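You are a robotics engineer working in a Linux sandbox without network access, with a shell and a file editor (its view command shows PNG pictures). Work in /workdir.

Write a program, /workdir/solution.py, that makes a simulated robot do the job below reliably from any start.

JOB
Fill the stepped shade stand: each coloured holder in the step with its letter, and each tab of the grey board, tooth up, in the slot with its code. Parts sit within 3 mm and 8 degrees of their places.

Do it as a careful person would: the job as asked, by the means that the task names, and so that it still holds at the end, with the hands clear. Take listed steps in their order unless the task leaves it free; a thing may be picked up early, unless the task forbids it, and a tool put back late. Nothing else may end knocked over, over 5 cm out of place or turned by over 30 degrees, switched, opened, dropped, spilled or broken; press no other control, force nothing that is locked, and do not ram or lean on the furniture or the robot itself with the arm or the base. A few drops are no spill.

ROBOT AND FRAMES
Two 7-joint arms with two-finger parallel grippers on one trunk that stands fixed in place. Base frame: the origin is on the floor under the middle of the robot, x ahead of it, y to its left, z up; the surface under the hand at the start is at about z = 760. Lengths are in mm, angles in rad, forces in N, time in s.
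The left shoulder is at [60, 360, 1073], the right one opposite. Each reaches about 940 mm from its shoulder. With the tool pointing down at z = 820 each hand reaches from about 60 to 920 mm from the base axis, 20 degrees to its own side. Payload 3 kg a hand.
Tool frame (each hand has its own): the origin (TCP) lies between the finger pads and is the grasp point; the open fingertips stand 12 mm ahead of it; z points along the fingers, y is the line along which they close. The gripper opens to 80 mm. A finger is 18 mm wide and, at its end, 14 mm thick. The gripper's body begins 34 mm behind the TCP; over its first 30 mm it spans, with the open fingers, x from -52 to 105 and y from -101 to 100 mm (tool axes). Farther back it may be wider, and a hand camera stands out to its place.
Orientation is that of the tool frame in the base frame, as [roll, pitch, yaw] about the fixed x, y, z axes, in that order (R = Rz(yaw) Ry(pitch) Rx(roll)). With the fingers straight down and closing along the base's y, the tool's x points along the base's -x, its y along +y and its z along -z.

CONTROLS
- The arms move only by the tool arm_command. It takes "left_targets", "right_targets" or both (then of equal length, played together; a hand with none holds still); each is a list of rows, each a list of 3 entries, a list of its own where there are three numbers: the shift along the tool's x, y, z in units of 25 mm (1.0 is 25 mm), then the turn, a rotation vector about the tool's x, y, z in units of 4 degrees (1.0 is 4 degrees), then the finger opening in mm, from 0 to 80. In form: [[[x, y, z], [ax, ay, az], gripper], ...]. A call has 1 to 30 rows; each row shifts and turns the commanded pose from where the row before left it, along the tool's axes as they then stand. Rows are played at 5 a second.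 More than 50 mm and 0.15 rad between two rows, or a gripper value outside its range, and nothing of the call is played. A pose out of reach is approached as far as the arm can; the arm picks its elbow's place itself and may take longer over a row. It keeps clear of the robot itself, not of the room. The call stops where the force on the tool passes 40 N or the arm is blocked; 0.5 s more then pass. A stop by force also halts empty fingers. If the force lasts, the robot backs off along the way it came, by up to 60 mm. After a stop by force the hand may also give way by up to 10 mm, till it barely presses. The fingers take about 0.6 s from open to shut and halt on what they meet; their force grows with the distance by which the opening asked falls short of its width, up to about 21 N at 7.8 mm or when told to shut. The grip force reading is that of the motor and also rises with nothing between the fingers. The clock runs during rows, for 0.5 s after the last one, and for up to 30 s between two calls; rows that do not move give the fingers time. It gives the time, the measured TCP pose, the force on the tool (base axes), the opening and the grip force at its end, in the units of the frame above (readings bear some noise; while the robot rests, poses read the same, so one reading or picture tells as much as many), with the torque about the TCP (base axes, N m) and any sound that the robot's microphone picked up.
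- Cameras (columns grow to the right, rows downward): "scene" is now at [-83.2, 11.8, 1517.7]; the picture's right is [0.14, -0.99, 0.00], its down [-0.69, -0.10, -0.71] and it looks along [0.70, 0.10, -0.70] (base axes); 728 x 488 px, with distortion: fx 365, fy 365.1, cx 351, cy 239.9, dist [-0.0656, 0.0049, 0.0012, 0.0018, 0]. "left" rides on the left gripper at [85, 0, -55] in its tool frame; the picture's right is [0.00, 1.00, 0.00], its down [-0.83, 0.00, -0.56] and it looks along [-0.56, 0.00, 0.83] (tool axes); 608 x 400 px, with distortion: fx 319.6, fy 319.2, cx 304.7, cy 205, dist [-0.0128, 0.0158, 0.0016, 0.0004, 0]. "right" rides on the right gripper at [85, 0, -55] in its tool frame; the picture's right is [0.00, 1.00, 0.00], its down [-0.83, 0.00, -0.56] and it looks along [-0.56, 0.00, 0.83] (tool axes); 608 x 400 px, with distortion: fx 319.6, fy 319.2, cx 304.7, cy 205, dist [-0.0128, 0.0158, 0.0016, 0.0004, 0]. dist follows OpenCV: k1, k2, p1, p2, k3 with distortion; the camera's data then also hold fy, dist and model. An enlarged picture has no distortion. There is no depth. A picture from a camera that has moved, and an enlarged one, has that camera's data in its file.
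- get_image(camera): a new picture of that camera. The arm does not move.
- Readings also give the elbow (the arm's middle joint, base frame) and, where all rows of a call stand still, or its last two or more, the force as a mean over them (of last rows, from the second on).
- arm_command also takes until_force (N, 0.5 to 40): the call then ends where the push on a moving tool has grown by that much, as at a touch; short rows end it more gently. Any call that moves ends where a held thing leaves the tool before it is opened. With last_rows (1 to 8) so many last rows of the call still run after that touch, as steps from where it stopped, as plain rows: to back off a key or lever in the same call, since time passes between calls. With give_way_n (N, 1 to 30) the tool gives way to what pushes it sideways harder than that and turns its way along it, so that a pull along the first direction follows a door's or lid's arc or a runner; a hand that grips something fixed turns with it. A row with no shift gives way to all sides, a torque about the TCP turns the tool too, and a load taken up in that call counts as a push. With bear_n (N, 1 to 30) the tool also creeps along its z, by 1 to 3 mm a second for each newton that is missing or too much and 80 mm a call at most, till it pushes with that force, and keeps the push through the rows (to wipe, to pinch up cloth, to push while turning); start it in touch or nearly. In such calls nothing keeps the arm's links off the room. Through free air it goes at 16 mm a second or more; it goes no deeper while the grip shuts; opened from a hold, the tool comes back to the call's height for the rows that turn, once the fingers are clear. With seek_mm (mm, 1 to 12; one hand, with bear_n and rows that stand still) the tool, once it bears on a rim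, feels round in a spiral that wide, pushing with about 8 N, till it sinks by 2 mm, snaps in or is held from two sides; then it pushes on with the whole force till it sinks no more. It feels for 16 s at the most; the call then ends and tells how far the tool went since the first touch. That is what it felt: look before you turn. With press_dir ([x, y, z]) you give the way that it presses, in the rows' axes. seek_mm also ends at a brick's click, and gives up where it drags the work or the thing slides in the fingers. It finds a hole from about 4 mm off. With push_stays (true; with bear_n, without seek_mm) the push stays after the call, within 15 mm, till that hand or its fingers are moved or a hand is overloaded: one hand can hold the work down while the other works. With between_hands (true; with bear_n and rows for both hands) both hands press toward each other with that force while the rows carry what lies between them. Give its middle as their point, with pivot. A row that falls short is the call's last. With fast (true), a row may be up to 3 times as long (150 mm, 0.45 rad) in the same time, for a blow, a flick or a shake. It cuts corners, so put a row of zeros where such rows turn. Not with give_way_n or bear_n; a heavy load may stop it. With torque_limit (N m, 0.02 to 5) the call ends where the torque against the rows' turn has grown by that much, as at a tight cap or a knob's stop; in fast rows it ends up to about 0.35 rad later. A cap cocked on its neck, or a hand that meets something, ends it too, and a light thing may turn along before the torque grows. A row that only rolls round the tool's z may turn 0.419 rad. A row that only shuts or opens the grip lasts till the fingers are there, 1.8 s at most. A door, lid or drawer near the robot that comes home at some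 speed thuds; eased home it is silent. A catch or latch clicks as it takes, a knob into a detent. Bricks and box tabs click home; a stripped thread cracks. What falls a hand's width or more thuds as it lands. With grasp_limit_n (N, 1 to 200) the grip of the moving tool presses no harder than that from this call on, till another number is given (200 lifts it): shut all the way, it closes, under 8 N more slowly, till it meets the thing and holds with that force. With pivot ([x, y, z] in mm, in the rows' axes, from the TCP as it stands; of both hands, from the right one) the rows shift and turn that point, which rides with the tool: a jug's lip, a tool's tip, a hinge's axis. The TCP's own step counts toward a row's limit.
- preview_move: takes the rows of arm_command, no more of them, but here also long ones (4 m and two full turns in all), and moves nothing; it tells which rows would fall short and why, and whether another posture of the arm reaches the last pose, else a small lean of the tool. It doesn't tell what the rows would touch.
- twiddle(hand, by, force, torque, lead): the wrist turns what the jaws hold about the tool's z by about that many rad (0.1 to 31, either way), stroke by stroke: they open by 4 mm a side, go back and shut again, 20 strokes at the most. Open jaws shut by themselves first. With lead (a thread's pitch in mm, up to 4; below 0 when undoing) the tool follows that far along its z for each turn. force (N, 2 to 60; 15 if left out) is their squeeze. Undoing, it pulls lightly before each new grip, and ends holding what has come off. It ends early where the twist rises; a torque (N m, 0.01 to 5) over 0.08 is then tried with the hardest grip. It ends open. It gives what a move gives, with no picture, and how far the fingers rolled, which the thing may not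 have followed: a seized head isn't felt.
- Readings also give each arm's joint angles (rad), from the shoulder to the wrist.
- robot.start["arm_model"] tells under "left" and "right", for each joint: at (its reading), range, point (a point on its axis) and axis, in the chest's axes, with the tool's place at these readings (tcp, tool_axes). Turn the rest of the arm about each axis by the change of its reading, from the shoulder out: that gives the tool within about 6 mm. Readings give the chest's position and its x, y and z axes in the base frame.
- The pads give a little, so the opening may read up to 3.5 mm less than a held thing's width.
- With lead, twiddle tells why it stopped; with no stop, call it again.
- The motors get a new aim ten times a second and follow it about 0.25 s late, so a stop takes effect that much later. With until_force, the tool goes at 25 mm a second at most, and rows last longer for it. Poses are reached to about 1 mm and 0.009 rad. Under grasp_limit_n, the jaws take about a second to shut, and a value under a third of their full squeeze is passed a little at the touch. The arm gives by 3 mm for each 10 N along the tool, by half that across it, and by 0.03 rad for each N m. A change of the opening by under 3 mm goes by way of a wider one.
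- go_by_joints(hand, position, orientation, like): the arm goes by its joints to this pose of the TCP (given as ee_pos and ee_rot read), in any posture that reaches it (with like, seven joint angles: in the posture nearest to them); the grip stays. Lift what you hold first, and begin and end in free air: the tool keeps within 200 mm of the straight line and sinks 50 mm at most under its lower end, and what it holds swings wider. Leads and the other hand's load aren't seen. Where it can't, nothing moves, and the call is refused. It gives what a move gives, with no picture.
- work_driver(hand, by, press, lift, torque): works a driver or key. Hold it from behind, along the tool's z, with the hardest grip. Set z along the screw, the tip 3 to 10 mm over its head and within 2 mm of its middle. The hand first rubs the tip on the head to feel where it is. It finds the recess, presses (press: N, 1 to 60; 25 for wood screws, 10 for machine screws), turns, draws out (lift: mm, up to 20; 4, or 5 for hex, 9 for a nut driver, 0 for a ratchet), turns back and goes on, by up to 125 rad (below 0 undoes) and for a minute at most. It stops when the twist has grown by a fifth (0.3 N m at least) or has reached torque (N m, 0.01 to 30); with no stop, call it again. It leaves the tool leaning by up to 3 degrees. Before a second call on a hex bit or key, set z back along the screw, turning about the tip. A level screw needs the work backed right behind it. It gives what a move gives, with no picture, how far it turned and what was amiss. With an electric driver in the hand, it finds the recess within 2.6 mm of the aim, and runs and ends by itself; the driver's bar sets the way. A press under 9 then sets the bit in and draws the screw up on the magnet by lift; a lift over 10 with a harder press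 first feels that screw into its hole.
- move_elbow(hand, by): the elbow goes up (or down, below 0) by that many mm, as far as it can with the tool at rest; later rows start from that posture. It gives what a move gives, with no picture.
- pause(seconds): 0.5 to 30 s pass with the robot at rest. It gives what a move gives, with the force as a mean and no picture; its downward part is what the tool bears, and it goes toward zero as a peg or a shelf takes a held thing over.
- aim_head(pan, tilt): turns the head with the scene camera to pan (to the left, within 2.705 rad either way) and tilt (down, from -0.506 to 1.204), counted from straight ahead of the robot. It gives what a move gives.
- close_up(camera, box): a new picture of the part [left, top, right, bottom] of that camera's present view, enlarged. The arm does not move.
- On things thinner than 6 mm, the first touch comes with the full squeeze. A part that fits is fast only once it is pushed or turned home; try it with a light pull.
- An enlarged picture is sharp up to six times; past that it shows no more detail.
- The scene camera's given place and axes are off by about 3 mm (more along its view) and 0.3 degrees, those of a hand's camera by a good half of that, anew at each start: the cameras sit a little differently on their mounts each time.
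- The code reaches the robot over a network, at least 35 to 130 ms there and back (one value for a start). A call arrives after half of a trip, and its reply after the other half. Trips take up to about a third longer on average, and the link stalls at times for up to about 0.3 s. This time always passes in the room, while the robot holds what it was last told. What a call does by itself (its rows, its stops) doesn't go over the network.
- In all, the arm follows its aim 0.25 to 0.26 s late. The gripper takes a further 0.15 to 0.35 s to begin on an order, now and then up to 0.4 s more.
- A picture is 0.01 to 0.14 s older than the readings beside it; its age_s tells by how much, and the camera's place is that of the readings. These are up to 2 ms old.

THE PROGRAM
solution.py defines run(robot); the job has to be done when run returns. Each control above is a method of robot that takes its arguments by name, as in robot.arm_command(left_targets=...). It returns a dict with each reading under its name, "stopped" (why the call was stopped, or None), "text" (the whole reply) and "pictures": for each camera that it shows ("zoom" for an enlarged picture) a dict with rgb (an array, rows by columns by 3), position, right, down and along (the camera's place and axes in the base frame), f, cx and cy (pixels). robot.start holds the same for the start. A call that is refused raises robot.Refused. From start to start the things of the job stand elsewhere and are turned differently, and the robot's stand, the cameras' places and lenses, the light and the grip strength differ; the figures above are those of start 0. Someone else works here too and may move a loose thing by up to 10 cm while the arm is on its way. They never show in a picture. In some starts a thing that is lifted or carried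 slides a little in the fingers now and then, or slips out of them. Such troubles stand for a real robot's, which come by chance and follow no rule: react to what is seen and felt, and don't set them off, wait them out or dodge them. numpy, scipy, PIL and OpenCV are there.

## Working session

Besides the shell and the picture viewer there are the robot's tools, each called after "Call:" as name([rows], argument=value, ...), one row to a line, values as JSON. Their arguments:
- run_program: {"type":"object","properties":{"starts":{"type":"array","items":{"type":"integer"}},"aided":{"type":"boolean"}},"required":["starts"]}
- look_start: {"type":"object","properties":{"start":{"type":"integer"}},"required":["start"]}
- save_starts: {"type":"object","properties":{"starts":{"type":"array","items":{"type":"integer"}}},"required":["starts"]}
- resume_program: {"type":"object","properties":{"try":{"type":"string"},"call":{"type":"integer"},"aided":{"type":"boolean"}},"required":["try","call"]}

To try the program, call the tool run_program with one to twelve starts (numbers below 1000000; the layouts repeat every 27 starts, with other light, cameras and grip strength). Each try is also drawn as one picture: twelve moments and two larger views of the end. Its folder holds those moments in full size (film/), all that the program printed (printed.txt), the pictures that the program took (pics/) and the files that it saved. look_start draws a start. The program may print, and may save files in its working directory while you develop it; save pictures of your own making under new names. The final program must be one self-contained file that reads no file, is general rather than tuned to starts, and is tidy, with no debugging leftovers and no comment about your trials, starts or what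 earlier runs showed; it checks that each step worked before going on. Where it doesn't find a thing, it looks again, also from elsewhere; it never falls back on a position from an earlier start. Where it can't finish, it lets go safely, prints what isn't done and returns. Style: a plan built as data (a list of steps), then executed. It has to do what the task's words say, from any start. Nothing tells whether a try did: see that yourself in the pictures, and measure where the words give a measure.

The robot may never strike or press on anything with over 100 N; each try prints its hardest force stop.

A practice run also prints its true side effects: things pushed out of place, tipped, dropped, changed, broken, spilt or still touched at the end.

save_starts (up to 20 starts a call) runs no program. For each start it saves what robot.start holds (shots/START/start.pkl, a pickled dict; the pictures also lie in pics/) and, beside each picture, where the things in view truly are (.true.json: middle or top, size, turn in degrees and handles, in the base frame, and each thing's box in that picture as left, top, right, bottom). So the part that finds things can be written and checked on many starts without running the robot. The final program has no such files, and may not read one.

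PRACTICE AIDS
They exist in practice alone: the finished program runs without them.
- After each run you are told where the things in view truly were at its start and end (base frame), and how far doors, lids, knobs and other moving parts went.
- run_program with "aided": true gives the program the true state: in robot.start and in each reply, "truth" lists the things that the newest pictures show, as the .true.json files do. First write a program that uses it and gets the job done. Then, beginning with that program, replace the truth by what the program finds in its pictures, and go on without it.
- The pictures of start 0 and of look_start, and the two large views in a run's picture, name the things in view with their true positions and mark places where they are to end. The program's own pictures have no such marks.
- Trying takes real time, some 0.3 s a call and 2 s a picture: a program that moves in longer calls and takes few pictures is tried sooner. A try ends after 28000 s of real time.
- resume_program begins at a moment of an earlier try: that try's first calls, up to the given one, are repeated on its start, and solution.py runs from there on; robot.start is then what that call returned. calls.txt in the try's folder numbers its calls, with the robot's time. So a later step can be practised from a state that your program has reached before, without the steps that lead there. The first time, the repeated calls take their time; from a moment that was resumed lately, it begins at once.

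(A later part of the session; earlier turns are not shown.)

View /workdir/v/m0.png

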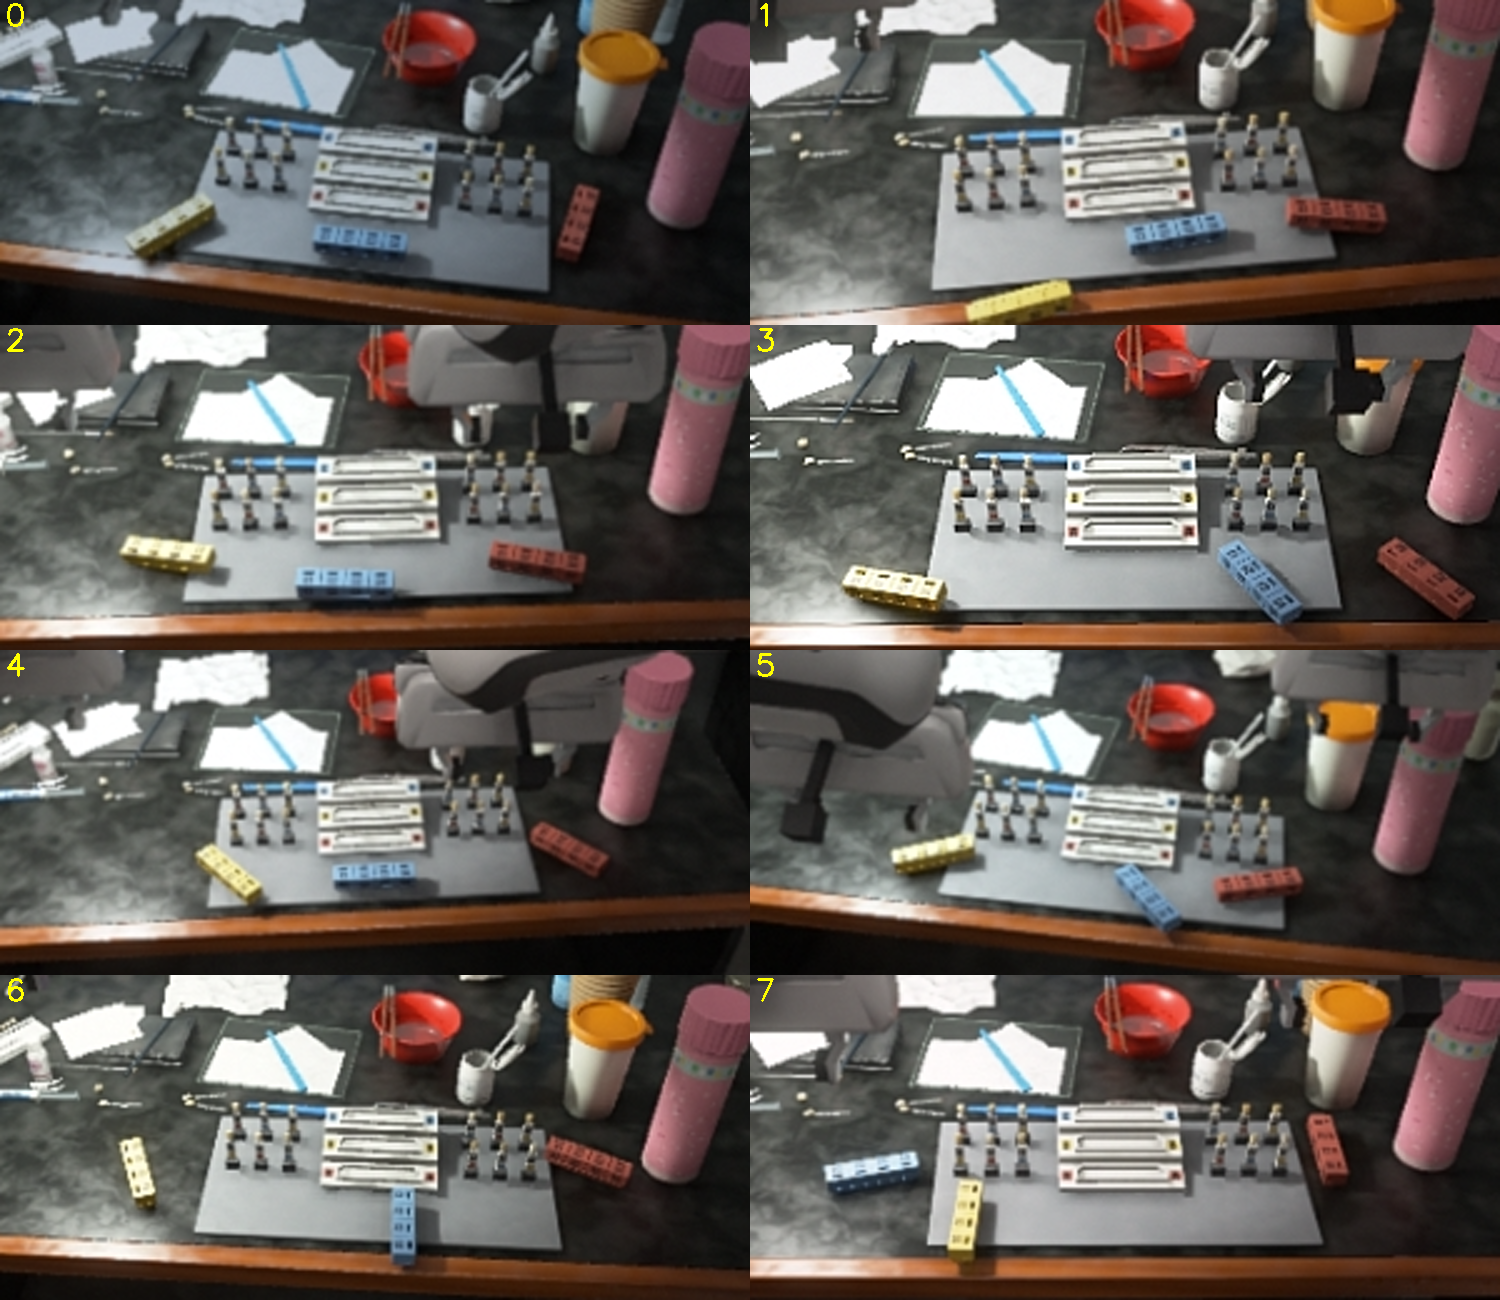

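View /workdir/v/m1.png

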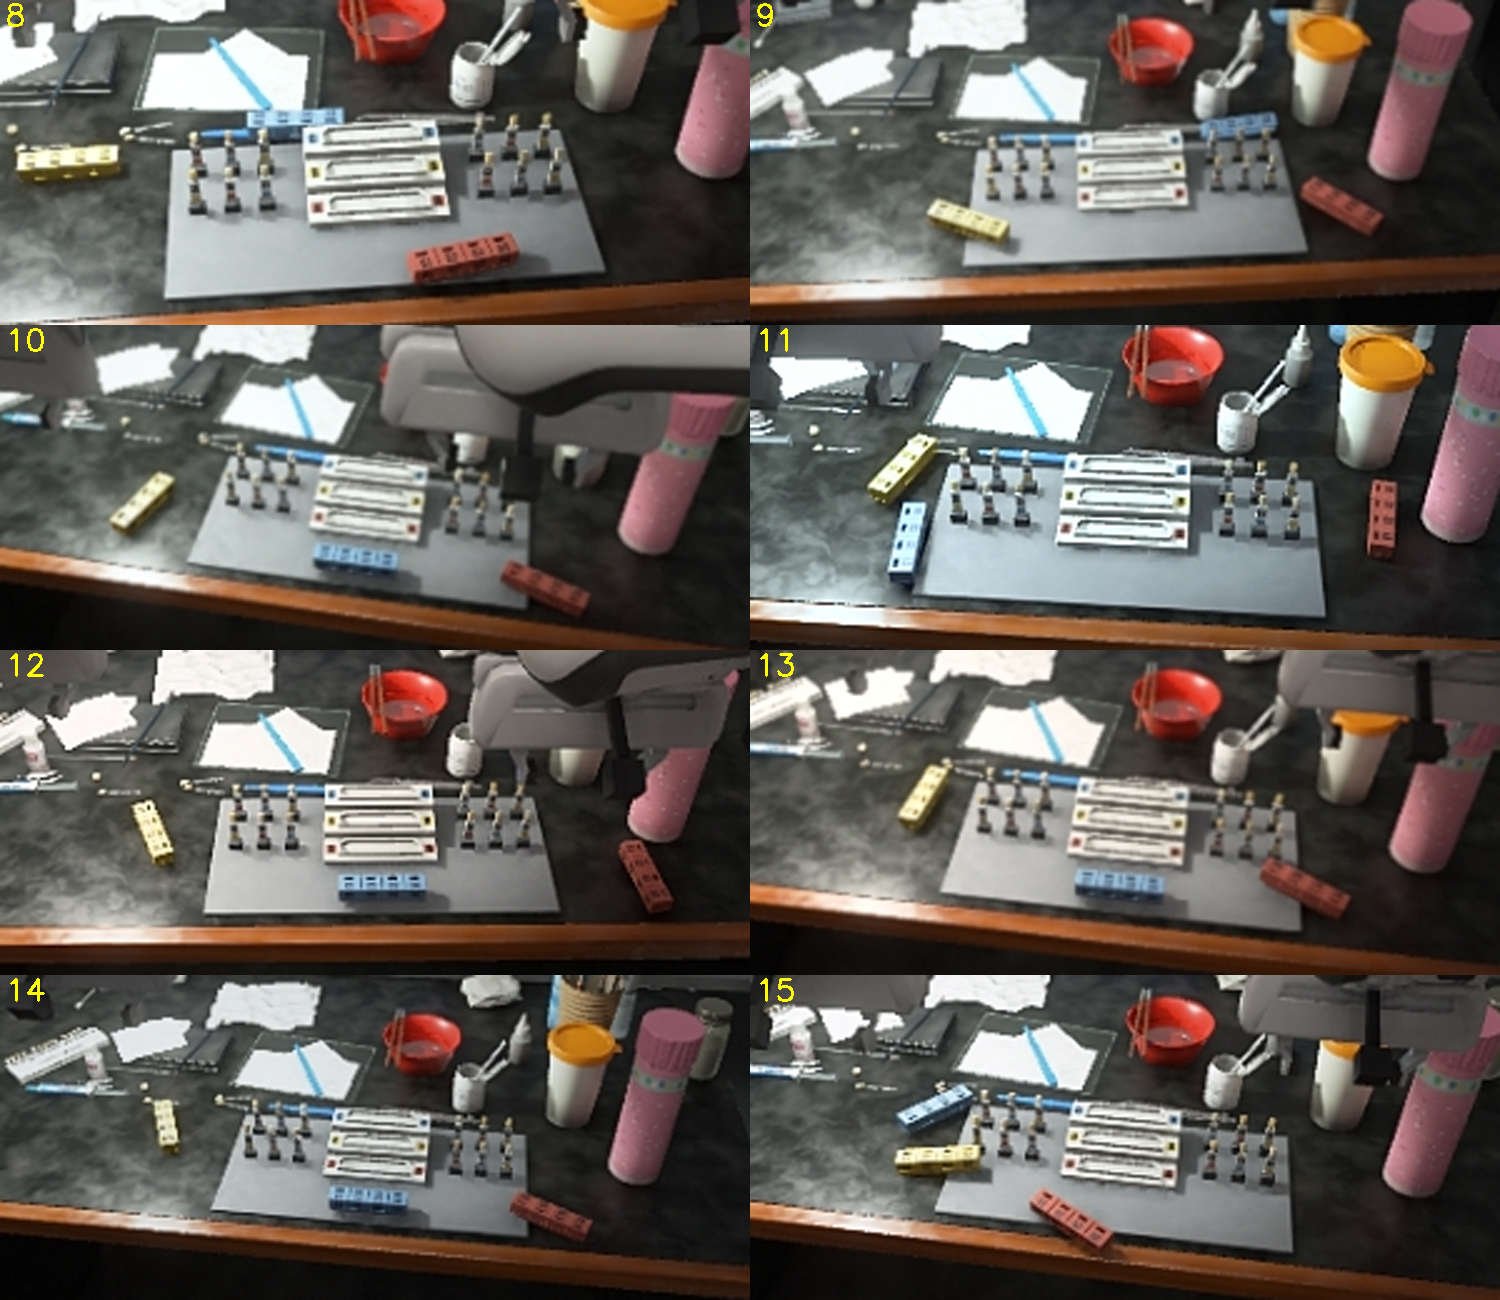

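View /workdir/v/m2.png

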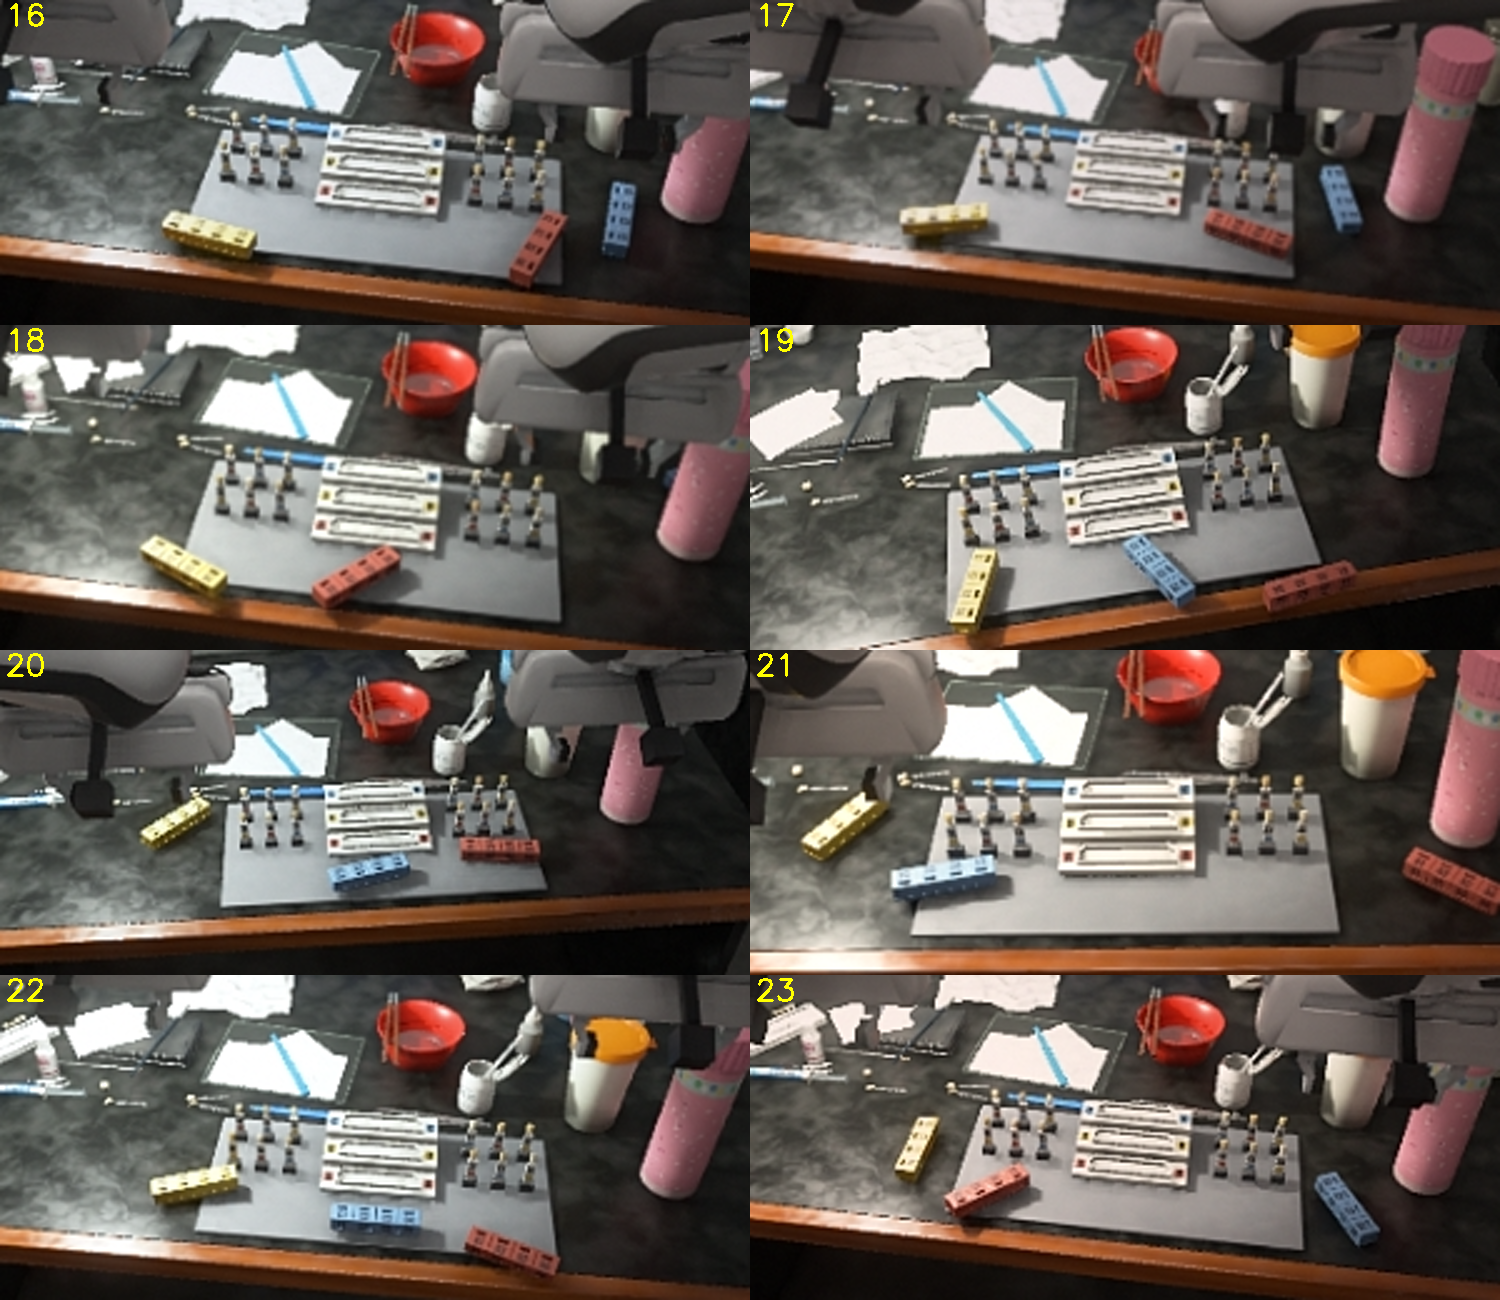

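```bash
cd /workdir; cat > lib0.py <<'E'
import numpy as np, pickle, cv2
from scipy.spatial.transform import Rotation as Rot
DOWN=np.array([[-1.,0,0],[0,1,0],[0,0,-1]])
def Rz(a): return Rot.from_euler('z',a,degrees=True).as_matrix()
def Ry(a): return Rot.from_euler('y',a,degrees=True).as_matrix()
def Rx(a): return Rot.from_euler('x',a,degrees=True).as_matrix()
class B:
    def __init__(s,robot):
        s.r=robot; s.last=robot.start; s.n=0; s.g={'left':80,'right':80}
    def pose(s,h):
        return np.array(s.last[h+'_ee_pos']),Rot.from_euler('xyz',s.last[h+'_ee_rot']).as_matrix()
    def move(s,h,p,R=None,g=None,step=40,rot=0.13,hold=0,**kw):
        p0,R0=s.pose(h)
        if R is None: R=R0
        if g is not None: s.g[h]=g
        p=np.array(p,float)
        rv=Rot.from_matrix(R0.T@R).as_rotvec()
        n=int(max(1,np.ceil(np.linalg.norm(p-p0)/step),np.ceil(np.linalg.norm(rv)/rot)))
        rows=[];Rc=R0
        for i in range(n):
            rows.append([list(Rc.T@(p-p0)/n/25),list(np.degrees(rv)/n/4),s.g[h]])
            Rc=Rc@Rot.from_rotvec(rv/n).as_matrix()
        rows+=[[[0,0,0],[0,0,0],s.g[h]]]*hold
        for i in range(0,len(rows),30):
            s.last=s.r.arm_command(**{h+'_targets':rows[i:i+30]},**kw)
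            if s.last['stopped']: break
        q,Q=s.pose(h)
        print(h,'t',s.last['t'],'to',p.round(1),'err',(q-p).round(1),np.degrees(Rot.from_matrix(Q@R.T).as_rotvec()).round(2),s.last['stopped'],'F',s.last[h+'_force'],'w',s.last[h+'_gripper_width'],list(s.last.get('pictures',{})))
        return s.last
    def save(s,name,r,key):
        p=r['pictures'][key]
        pickle.dump((p,{k:v for k,v in r.items() if k!='pictures'}),open(name+'.pkl','wb'))
        cv2.imwrite(name+'.png',p['rgb'][:,:,::-1])
    def shot(s,cam,name):
        r=s.r.get_image(camera=cam); s.save(name,r,cam); return r
    def zoom(s,cam,box,name):
        r=s.r.close_up(camera=cam,box=box); s.save(name,r,'zoom'); return r
def proj(p,P):
    P=np.atleast_2d(P)-p['position']
    x=P@p['right']/(P@p['along']);y=P@p['down']/(P@p['along'])
    k1,k2,p1,p2,k3=p.get('dist',[0]*5)
    r=x*x+y*y;g=1+k1*r+k2*r*r
    xd=x*g+2*p1*x*y+p2*(r+2*x*x);yd=y*g+p1*(r+2*y*y)+2*p2*x*y
    return np.c_[xd*p['f']+p['cx'],yd*p.get('fy',p['f'])+p['cy']]
E
cat lib0.py > solution.py; cat >> solution.py <<'E'
def run(robot):
    b=B(robot)
    sc=robot.start['pictures']['scene']
    for n,P,w in (('stand',[674,110,790],40),('ltabs',[674,252,790],30),('all',[650,110,780],120)):
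        u,v=proj(sc,P)[0]
        r=b.zoom('scene',[int(u-w),int(v-w*.67),int(u+w),int(v+w*.67)],'s_'+n)
    print(r['text']); print({k:(v if k!='rgb' else v.shape) for k,v in r['pictures']['zoom'].items()})
    r=b.move('right',[500,-250,1100])
    print(r['text'])
    b.move('left',[640,252,880])
    b.shot('left','l1')
    b.move('left',[640,110,880])
    b.shot('left','l2')
    b.move('left',[670,110,880],Ry(34)@DOWN)
    b.shot('left','l3')
    r=b.zoom('left',[152,100,456,300],'l3z')
    print(r['text']); print({k:(v if k!='rgb' else v.shape) for k,v in r['pictures']['zoom'].items()})
    b.move('left',[565,110,850],DOWN)
    b.shot('left','l4')
    b.move('left',[610,252,850],DOWN)
    b.shot('left','l5')
    r=b.zoom('left',[152,100,456,300],'l5z')
E
```

```text
(no output)
```

Call:
run_program(starts=[0], aided=true)

```text
start 0: the program ran to its end; ended at 11 s after 16 calls; force stops 0; side effects: none; picture: runs/004_start0/film.png
truly, at the start (base frame, mm): sample tab middle [648.0, 252.0, 794.0], turned -90.0 degrees; sample tab middle [700.0, 286.0, 794.0], turned -90.0 degrees; sample tab middle [648.0, 2.0, 794.0], turned -90.0 degrees; sample tab middle [700.0, -32.0, 794.0], turned -90.0 degrees; tab holder middle [636.0, -125.0, 772.0], turned -14.0 degrees; sample tab middle [648.0, -66.0, 794.0], turned -90.0 degrees; sample tab middle [700.0, 218.0, 794.0], turned -90.0 degrees; sample tab middle [700.0, -66.0, 794.0], turned -90.0 degrees; sample tab middle [648.0, 286.0, 794.0], turned -90.0 degrees; tab holder middle [560.0, 320.0, 777.0], turned 135.0 degrees; sample tab middle [700.0, 2.0, 794.0], turned -90.0 degrees; sample tab middle [648.0, -32.0, 794.0], turned -90.0 degrees; sample tab middle [648.0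, 218.0, 794.0], turned -90.0 degrees; sample tab middle [700.0, 252.0, 794.0], turned -90.0 degrees; tab holder middle [565.0, 110.0, 778.0], turned -90.0 degrees; pink flask lid middle [688.0, -243.0, 975.0], turned -90.0 degrees
truly, at the end (base frame, mm): sample tab middle [648.0, 252.0, 794.0], turned -90.0 degrees; sample tab middle [700.0, 286.0, 794.0], turned -90.0 degrees; sample tab middle [648.0, 2.0, 794.0], turned -90.0 degrees; sample tab middle [700.0, -32.0, 794.0], turned -90.0 degrees; tab holder middle [636.0, -125.0, 772.0], turned -14.0 degrees; sample tab middle [648.0, -66.0, 794.0], turned -90.0 degrees; sample tab middle [700.0, 218.0, 794.0], turned -90.0 degrees; sample tab middle [700.0, -66.0, 794.0], turned -90.0 degrees; sample tab middle [648.0, 286.0, 794.0], turned -90.0 degrees; tab holder middle [560.0, 320.0, 777.0], turned 135.0 degrees; sample tab middle [700.0, 2.0, 794.0], turned -90.0 degrees; sample tab middle [648.0, -32.0, 794.0], turned -90.0 degrees; sample tab middle [648.0, 218.0, 794.0], turned -90.0 degrees; sample tab middle [700.0, 252.0, 794.0], turned -90.0 degrees; tab holder middle [565.0, 110.0, 778.0], turned -90.0 degrees; shade board middle [640.0, 110.0, 769.0], turned -90.0 degrees
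2.98 times; it has an f, cx and cy of its own
{'position': array([ -83.2,   11.8, 1517.7]), 'right': array([ 0.1444, -0.9895,  0.    ]), 'down': array([-0.6943, -0.1014, -0.7125]), 'along': array([ 0.705 ,  0.1029, -0.7017]), 'f': 1088.2, 'cx': 355.6, 'cy': 238.2, 'age_s': 0.029, 'rgb': (485, 728, 3)}
right t 2.3 to [ 500. -250. 1100.] err [-0.7 -0.7 -1.1] [ 0.17 -0.11 -0.06] None F [0.1, 0.0, 0.3] w 80.0 []
t: 2.3
left_ee_pos: [578.0, 392.4, 1048.1]
left_ee_rot: [-3.142, 0.0, 3.142]
left_force: [-0.3, -0.3, -0.8]
left_moment: [-0.01, 0.01, 0.02]
left_gripper_width: 79.7
left_grip_force: 0.1
left_joint angles: [-0.061, -0.061, -0.002, 2.203, 0.0, 1.0, -0.063]
left_elbow: [121.4, 365.2, 1391.9]
right_ee_pos: [499.3, -250.7, 1098.9]
right_ee_rot: [3.138, 0.002, 3.141]
right_force: [0.1, 0.0, 0.3]
right_moment: [-0.04, 0.02, -0.03]
right_gripper_width: 80.0
right_grip_force: 0.1
right_joint angles: [0.302, -0.311, -0.054, 2.332, -0.016, 1.115, 0.257]
right_elbow: [44.8, -369.5, 1397.6]
right joints allow a turn about the tool's z of: [1.92, -4.712]
chest position: [0.1, 0.3, 1072.9]
chest axes: [[1.0, -0.0001, -0.0002], [0.0001, 1.0, -0.0002], [0.0002, 0.0002, 1.0]]
head pan, tilt: [0.145, 0.778]
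left t 4.1 to [640. 252. 880.] err [0.4 2.8 1. ] [ 0.07  0.11 -0.  ] None F [0.2, -0.5, 0.4] w 79.7 []
left t 5.5 to [640. 110. 880.] err [-2.1 -3.4  0.9] [ 0.11 -0.11  0.07] None F [0.1, 0.7, -0.4] w 79.7 []
left t 7.2 to [670. 110. 880.] err [ 2.3  1.1 -0.8] [-0.17 -0.02 -0.09] None F [-0.3, -0.8, 0.5] w 79.7 []
1.98 times; it has an f, cx and cy of its own
{'position': array([632.8, 111.8, 973.1]), 'right': array([ 0.0029,  1.    , -0.0029]), 'down': array([ 1.    , -0.0029,  0.0015]), 'along': array([ 0.0015, -0.0029, -1.    ]), 'f': 631.3, 'cx': 305.5, 'cy': 208.8, 'age_s': 0.039, 'rgb': (397, 608, 3)}
left t 9.0 to [565. 110. 850.] err [ 0.7 -1.5 -1.1] [ 0.21 -0.11 -0.03] None F [-0.2, -0.4, 0.4] w 79.7 []
left t 10.5 to [610. 252. 850.] err [-2.1 -0.8 -2.4] [-0.38 -0.11 -0.09] None F [0.2, -0.7, -0.3] w 79.7 []
```

```bash
cd /workdir; ls runs/004_start0 runs/004_start0/*/ ; cat runs/004_start0/calls.txt; head -30 runs/004_start0/printed.txt
```

```text
runs/004_start0:
calls.txt
film
film.png
l1.pkl
l1.png
l2.pkl
l2.png
l3.pkl
l3.png
l3z.pkl
l3z.png
l4.pkl
l4.png
l5.pkl
l5.png
l5z.pkl
l5z.png
pics
printed.txt
s_all.pkl
s_all.png
s_ltabs.pkl
s_ltabs.png
s_stand.pkl
s_stand.png
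solution.py

runs/004_start0/film/:
00_0s.png
01_0s.png
02_6s.png
03_6s.png
04_6s.png
05_6s.png
06_11s.png
07_11s.png
08_11s.png
09_11s.png
10_11s.png
11_11s.png

runs/004_start0/pics/:
000_left.json
000_left.png
000_right.json
000_right.png
000_scene.json
000_scene.png
001_zoom.json
001_zoom.png
002_zoom.json
002_zoom.png
003_zoom.json
003_zoom.png
006_left.json
006_left.png
009_left.json
009_left.png
011_left.json
011_left.png
012_zoom.json
012_zoom.png
014_left.json
014_left.png
016_left.json
016_left.png
017_zoom.json
017_zoom.png
1 0.1 s close_up
2 0.2 s close_up
3 0.3 s close_up
4 2.3 s arm_command
5 4.1 s arm_command
6 4.1 s get_image
7 5.5 s arm_command
8 5.6 s get_image
9 7.2 s arm_command
10 7.2 s get_image
11 7.3 s close_up
12 9.0 s arm_command
13 9.1 s get_image
14 10.5 s arm_command
15 10.5 s get_image
16 10.6 s close_up
2.98 times; it has an f, cx and cy of its own
{'position': array([ -83.2,   11.8, 1517.7]), 'right': array([ 0.1444, -0.9895,  0.    ]), 'down': array([-0.6943, -0.1014, -0.7125]), 'along': array([ 0.705 ,  0.1029, -0.7017]), 'f': 1088.2, 'cx': 355.6, 'cy': 238.2, 'age_s': 0.029, 'rgb': (485, 728, 3)}
right t 2.3 to [ 500. -250. 1100.] err [-0.7 -0.7 -1.1] [ 0.17 -0.11 -0.06] None F [0.1, 0.0, 0.3] w 80.0 []
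t: 2.3
left_ee_pos: [578.0, 392.4, 1048.1]
left_ee_rot: [-3.142, 0.0, 3.142]
left_force: [-0.3, -0.3, -0.8]
left_moment: [-0.01, 0.01, 0.02]
left_gripper_width: 79.7
left_grip_force: 0.1
left_joint angles: [-0.061, -0.061, -0.002, 2.203, 0.0, 1.0, -0.063]
left_elbow: [121.4, 365.2, 1391.9]
right_ee_pos: [499.3, -250.7, 1098.9]
right_ee_rot: [3.138, 0.002, 3.141]
right_force: [0.1, 0.0, 0.3]
right_moment: [-0.04, 0.02, -0.03]
right_gripper_width: 80.0
right_grip_force: 0.1
right_joint angles: [0.302, -0.311, -0.054, 2.332, -0.016, 1.115, 0.257]
right_elbow: [44.8, -369.5, 1397.6]
right joints allow a turn about the tool's z of: [1.92, -4.712]
chest position: [0.1, 0.3, 1072.9]
chest axes: [[1.0, -0.0001, -0.0002], [0.0001, 1.0, -0.0002], [0.0002, 0.0002, 1.0]]
head pan, tilt: [0.145, 0.778]
left t 4.1 to [640. 252. 880.] err [0.4 2.8 1. ] [ 0.07  0.11 -0.  ] None F [0.2, -0.5, 0.4] w 79.7 []
left t 5.5 to [640. 110. 880.] err [-2.1 -3.4  0.9] [ 0.11 -0.11  0.07] None F [0.1, 0.7, -0.4] w 79.7 []
left t 7.2 to [670. 110. 880.] err [ 2.3  1.1 -0.8] [-0.17 -0.02 -0.09] None F [-0.3, -0.8, 0.5] w 79.7 []
1.98 times; it has an f, cx and cy of its own
{'position': array([632.8, 111.8, 973.1]), 'right': array([ 0.0029,  1.    , -0.0029]), 'down': array([ 1.    , -0.0029,  0.0015]), 'along': array([ 0.0015, -0.0029, -1.    ]), 'f': 631.3, 'cx': 305.5, 'cy': 208.8, 'age_s': 0.039, 'rgb': (397, 608, 3)}
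left t 9.0 to [565. 110. 850.] err [ 0.7 -1.5 -1.1] [ 0.21 -0.11 -0.03] None F [-0.2, -0.4, 0.4] w 79.7 []
```

View /workdir/runs/004_start0/film.png

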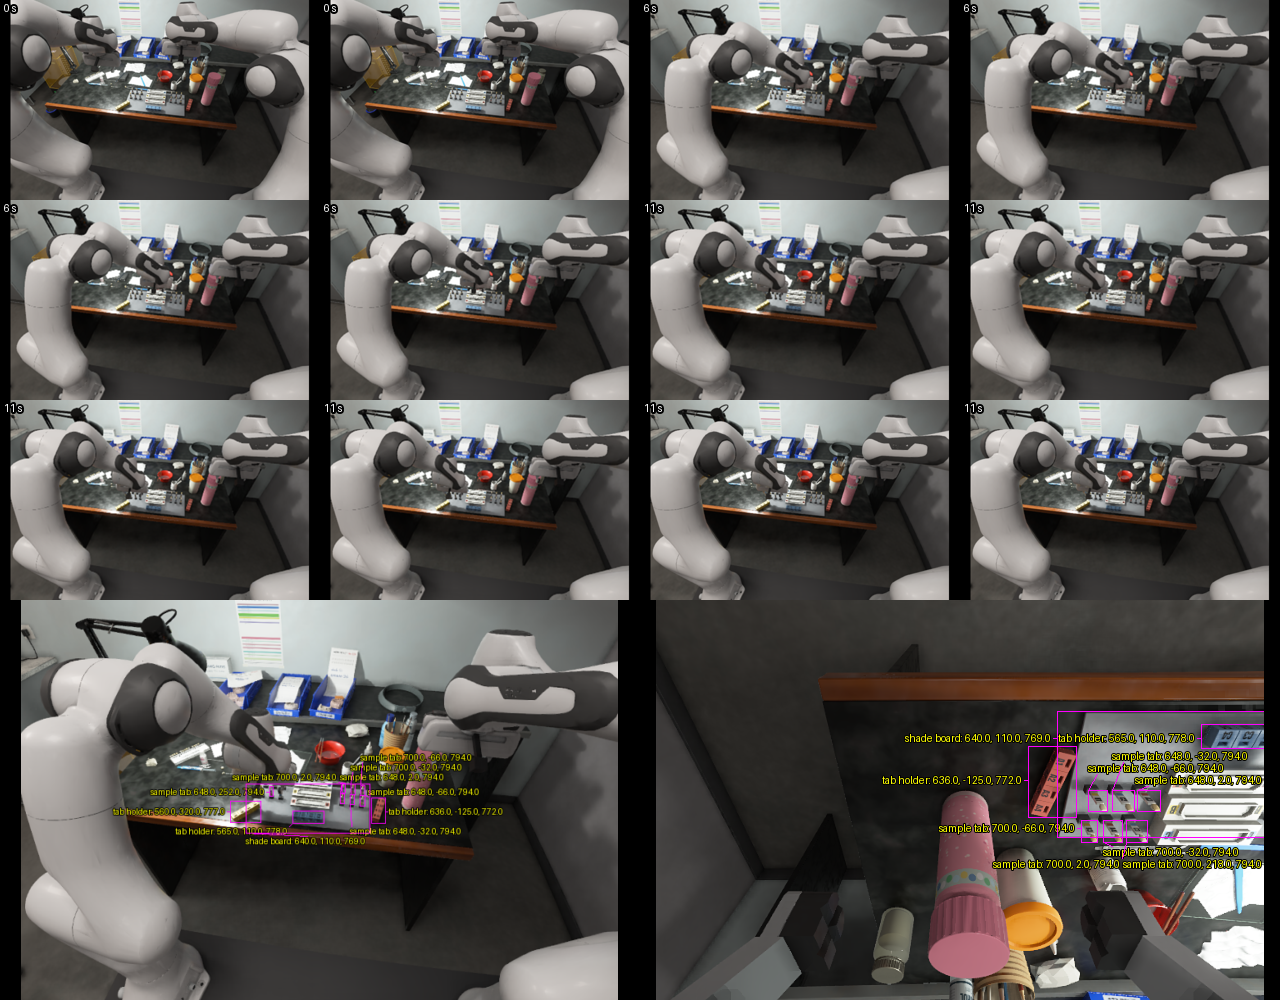

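```bash
cd /workdir; cat > mg.py <<'E'
import sys,cv2,numpy as np
# mg.py out cols scale files...
out,cols,sc=sys.argv[1],int(sys.argv[2]),float(sys.argv[3])
ims=[]
for f in sys.argv[4:]:
    im=cv2.imread(f); im=cv2.resize(im,None,fx=sc,fy=sc,interpolation=cv2.INTER_CUBIC if sc>=1 else cv2.INTER_AREA)
    cv2.putText(im,f.split('/')[-1][:-4],(3,14),0,.5,(0,255,255),1); ims.append(im)
H=max(i.shape[0] for i in ims);W=max(i.shape[1] for i in ims)
rows=-(-len(ims)//cols)
M=np.zeros((rows*H,cols*W,3),np.uint8)
for k,i in enumerate(ims): M[k//cols*H:k//cols*H+i.shape[0],k%cols*W:k%cols*W+i.shape[1]]=i
cv2.imwrite(out,M)
E
d=runs/004_start0; python3 mg.py v/a.png 2 1 $d/s_all.png $d/s_stand.png $d/s_ltabs.png;  python3 mg.py v/b.png 2 1.25 $d/l1.png $d/l2.png $d/l3z.png $d/l4.png $d/l5.png $d/l5z.png
```

```text
(no output)
```

View /workdir/v/a.png

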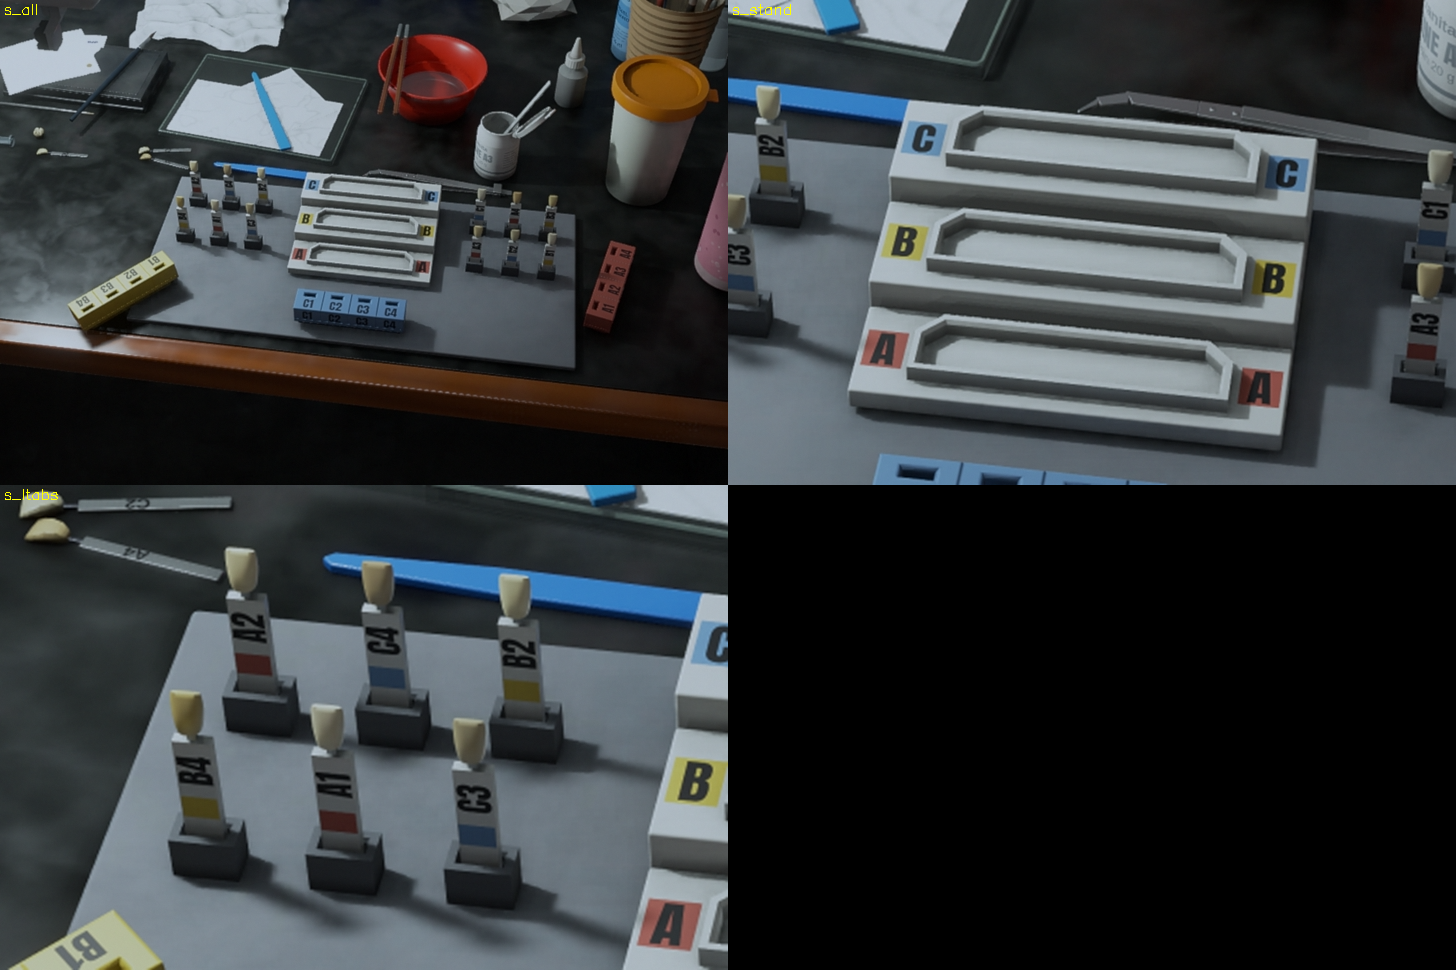

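View /workdir/v/b.png

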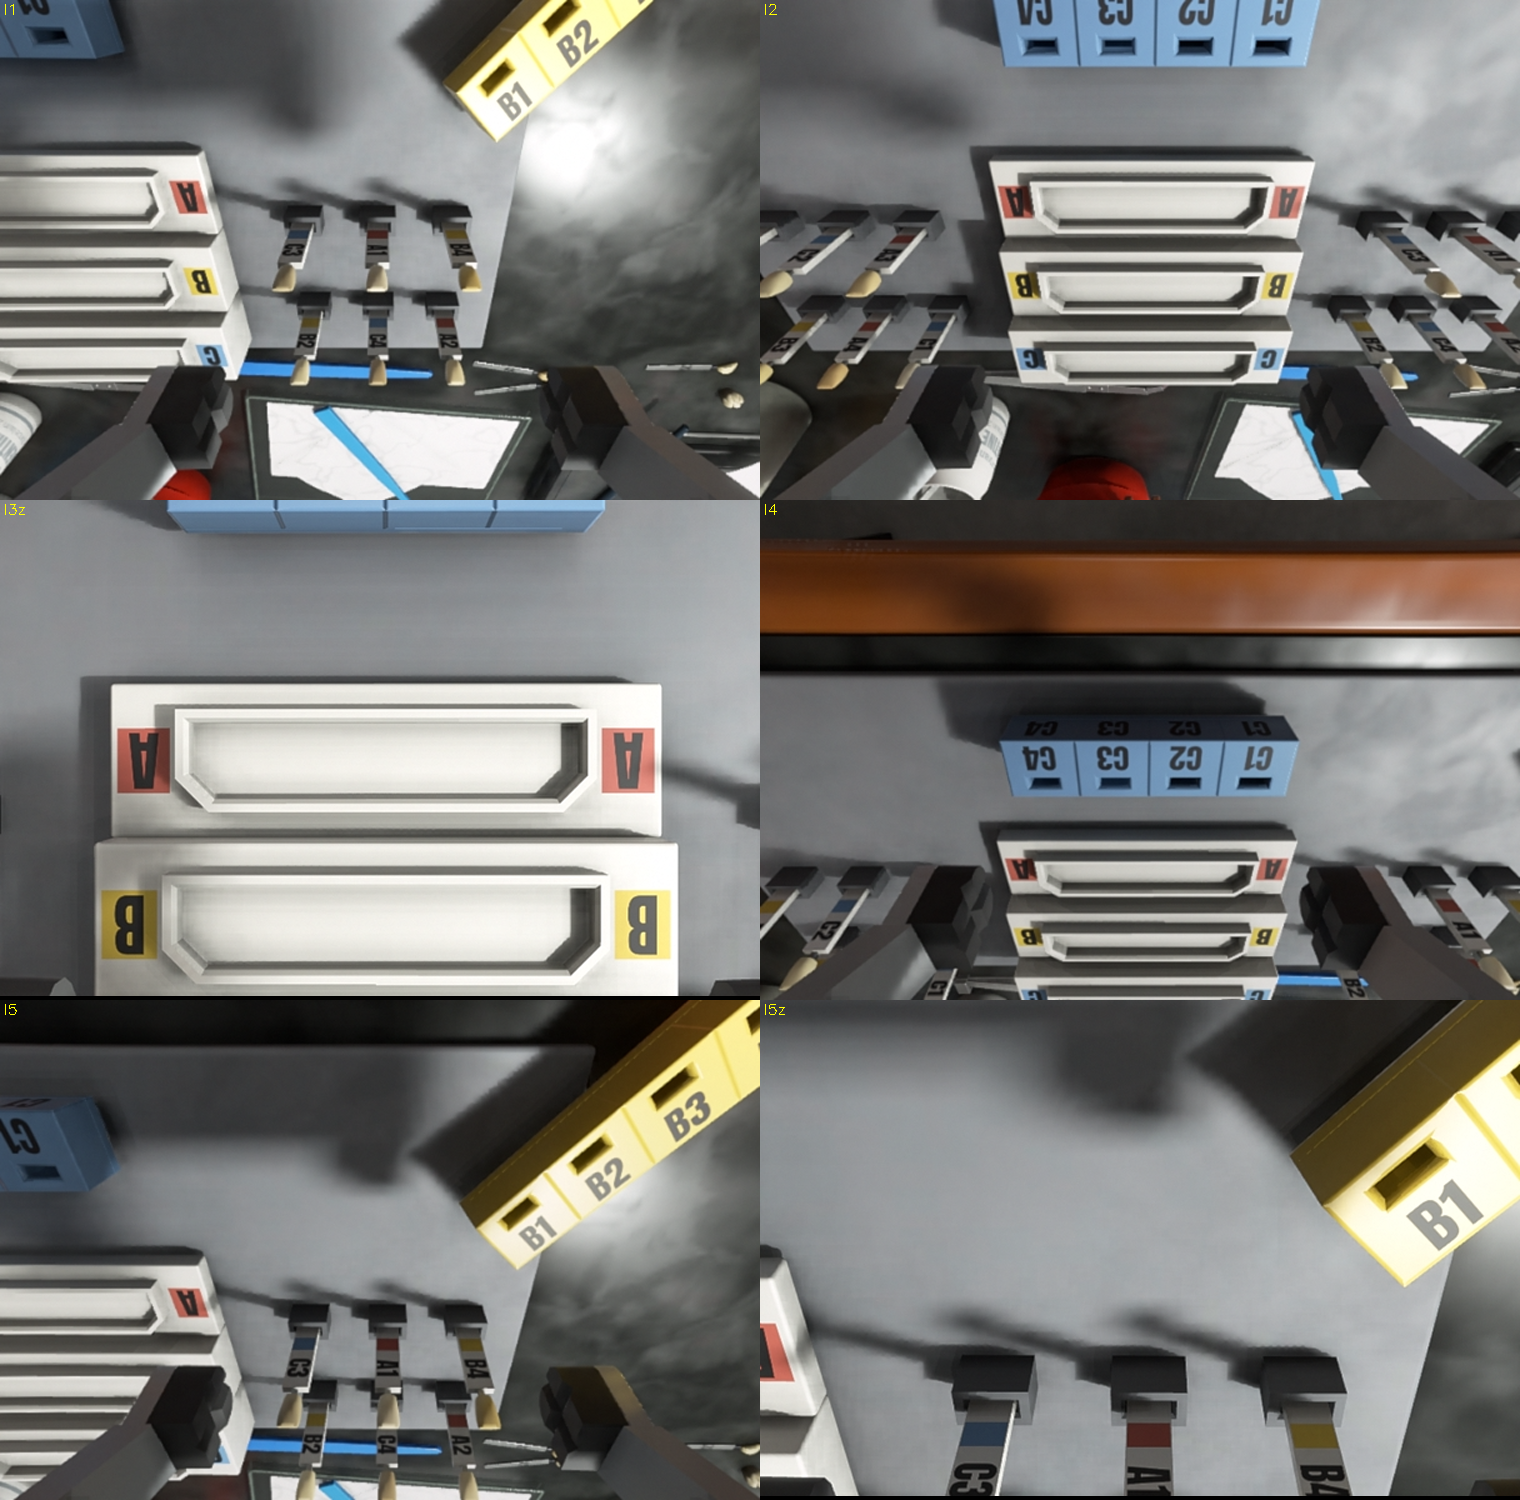

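```bash
cd /workdir; cat lib0.py > solution.py; cat >> solution.py <<'E'
def run(robot):
    b=B(robot)
    print(robot.start['truth'])
    b.move('right',[500,-300,1100])
    def look(name,target,dist,yaw,lean,box=(102,67,506,333),h='left'):
        R=Rz(yaw)@Ry(lean)@DOWN
        al=R@np.array([-.56,0,.83]); al/=np.linalg.norm(al)
        p=np.array(target)-dist*al-R@np.array([85,0,-55])
        b.move(h,p,R,hold=3)
        return b.zoom(h,list(box),name)
    S=[674,110,790]
    look('a0',S,230,0,34)
    look('a1',S,220,0,0)
    look('a2',S,220,0,-15)
    look('a3',S,220,-45,0)
    look('a4',S,220,-90,0)
    look('a5',S,220,-90,25)
    look('a6',S,220,0,10)
    look('a7',S,220,45,0)
    r=look('a8',S,220,90,0)
    print(r['text'])
    look('a9',S,220,90,25)
    Hc=[565,110,785]
    look('h0',Hc,190,90,0,(152,100,456,300))
    look('h1',Hc,190,0,34,(152,100,456,300))
    look('h2',Hc,190,0,-10,(152,100,456,300))
    look('h3',Hc,190,-90,0,(152,100,456,300))
    T=[674,252,790]
    look('t0',T,200,-90,0,(182,120,426,280))
    look('t1',T,200,0,-20,(182,120,426,280))
    look('t2',T,200,0,34,(182,120,426,280))
    look('t3',T,200,90,0,(182,120,426,280))
    Y=[560,320,777]
    look('y0',Y,200,45,-25,(152,100,456,300))
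    r=b.move('left',[600,200,900],Rz(-90)@DOWN)
    print(r['truth'])
    for i in range(3):
        r=robot.pause(seconds=0.5); print(r['left_ee_pos'],r['left_ee_rot'])
    for d in ([0,0,0],[1,0,0],[1,0,0],[-1,0,0],[-1,0,0],[0,1,0],[0,1,0],[0,-1,0],[0,-1,0],[.3,0,0],[.3,0,0],[.3,0,0],[0,0,1],[0,0,-1],[0,0,10],[0,0,-10],[10,0,0],[-10,0,0],[0,0,0],[0,0,0]):
        r=robot.arm_command(left_targets=[[[x/25 for x in d],[0,0,0],80]]); print(d,r['t'],r['left_ee_pos'],r['left_ee_rot'],r['left_force'])
E
```

```text
(no output)
```

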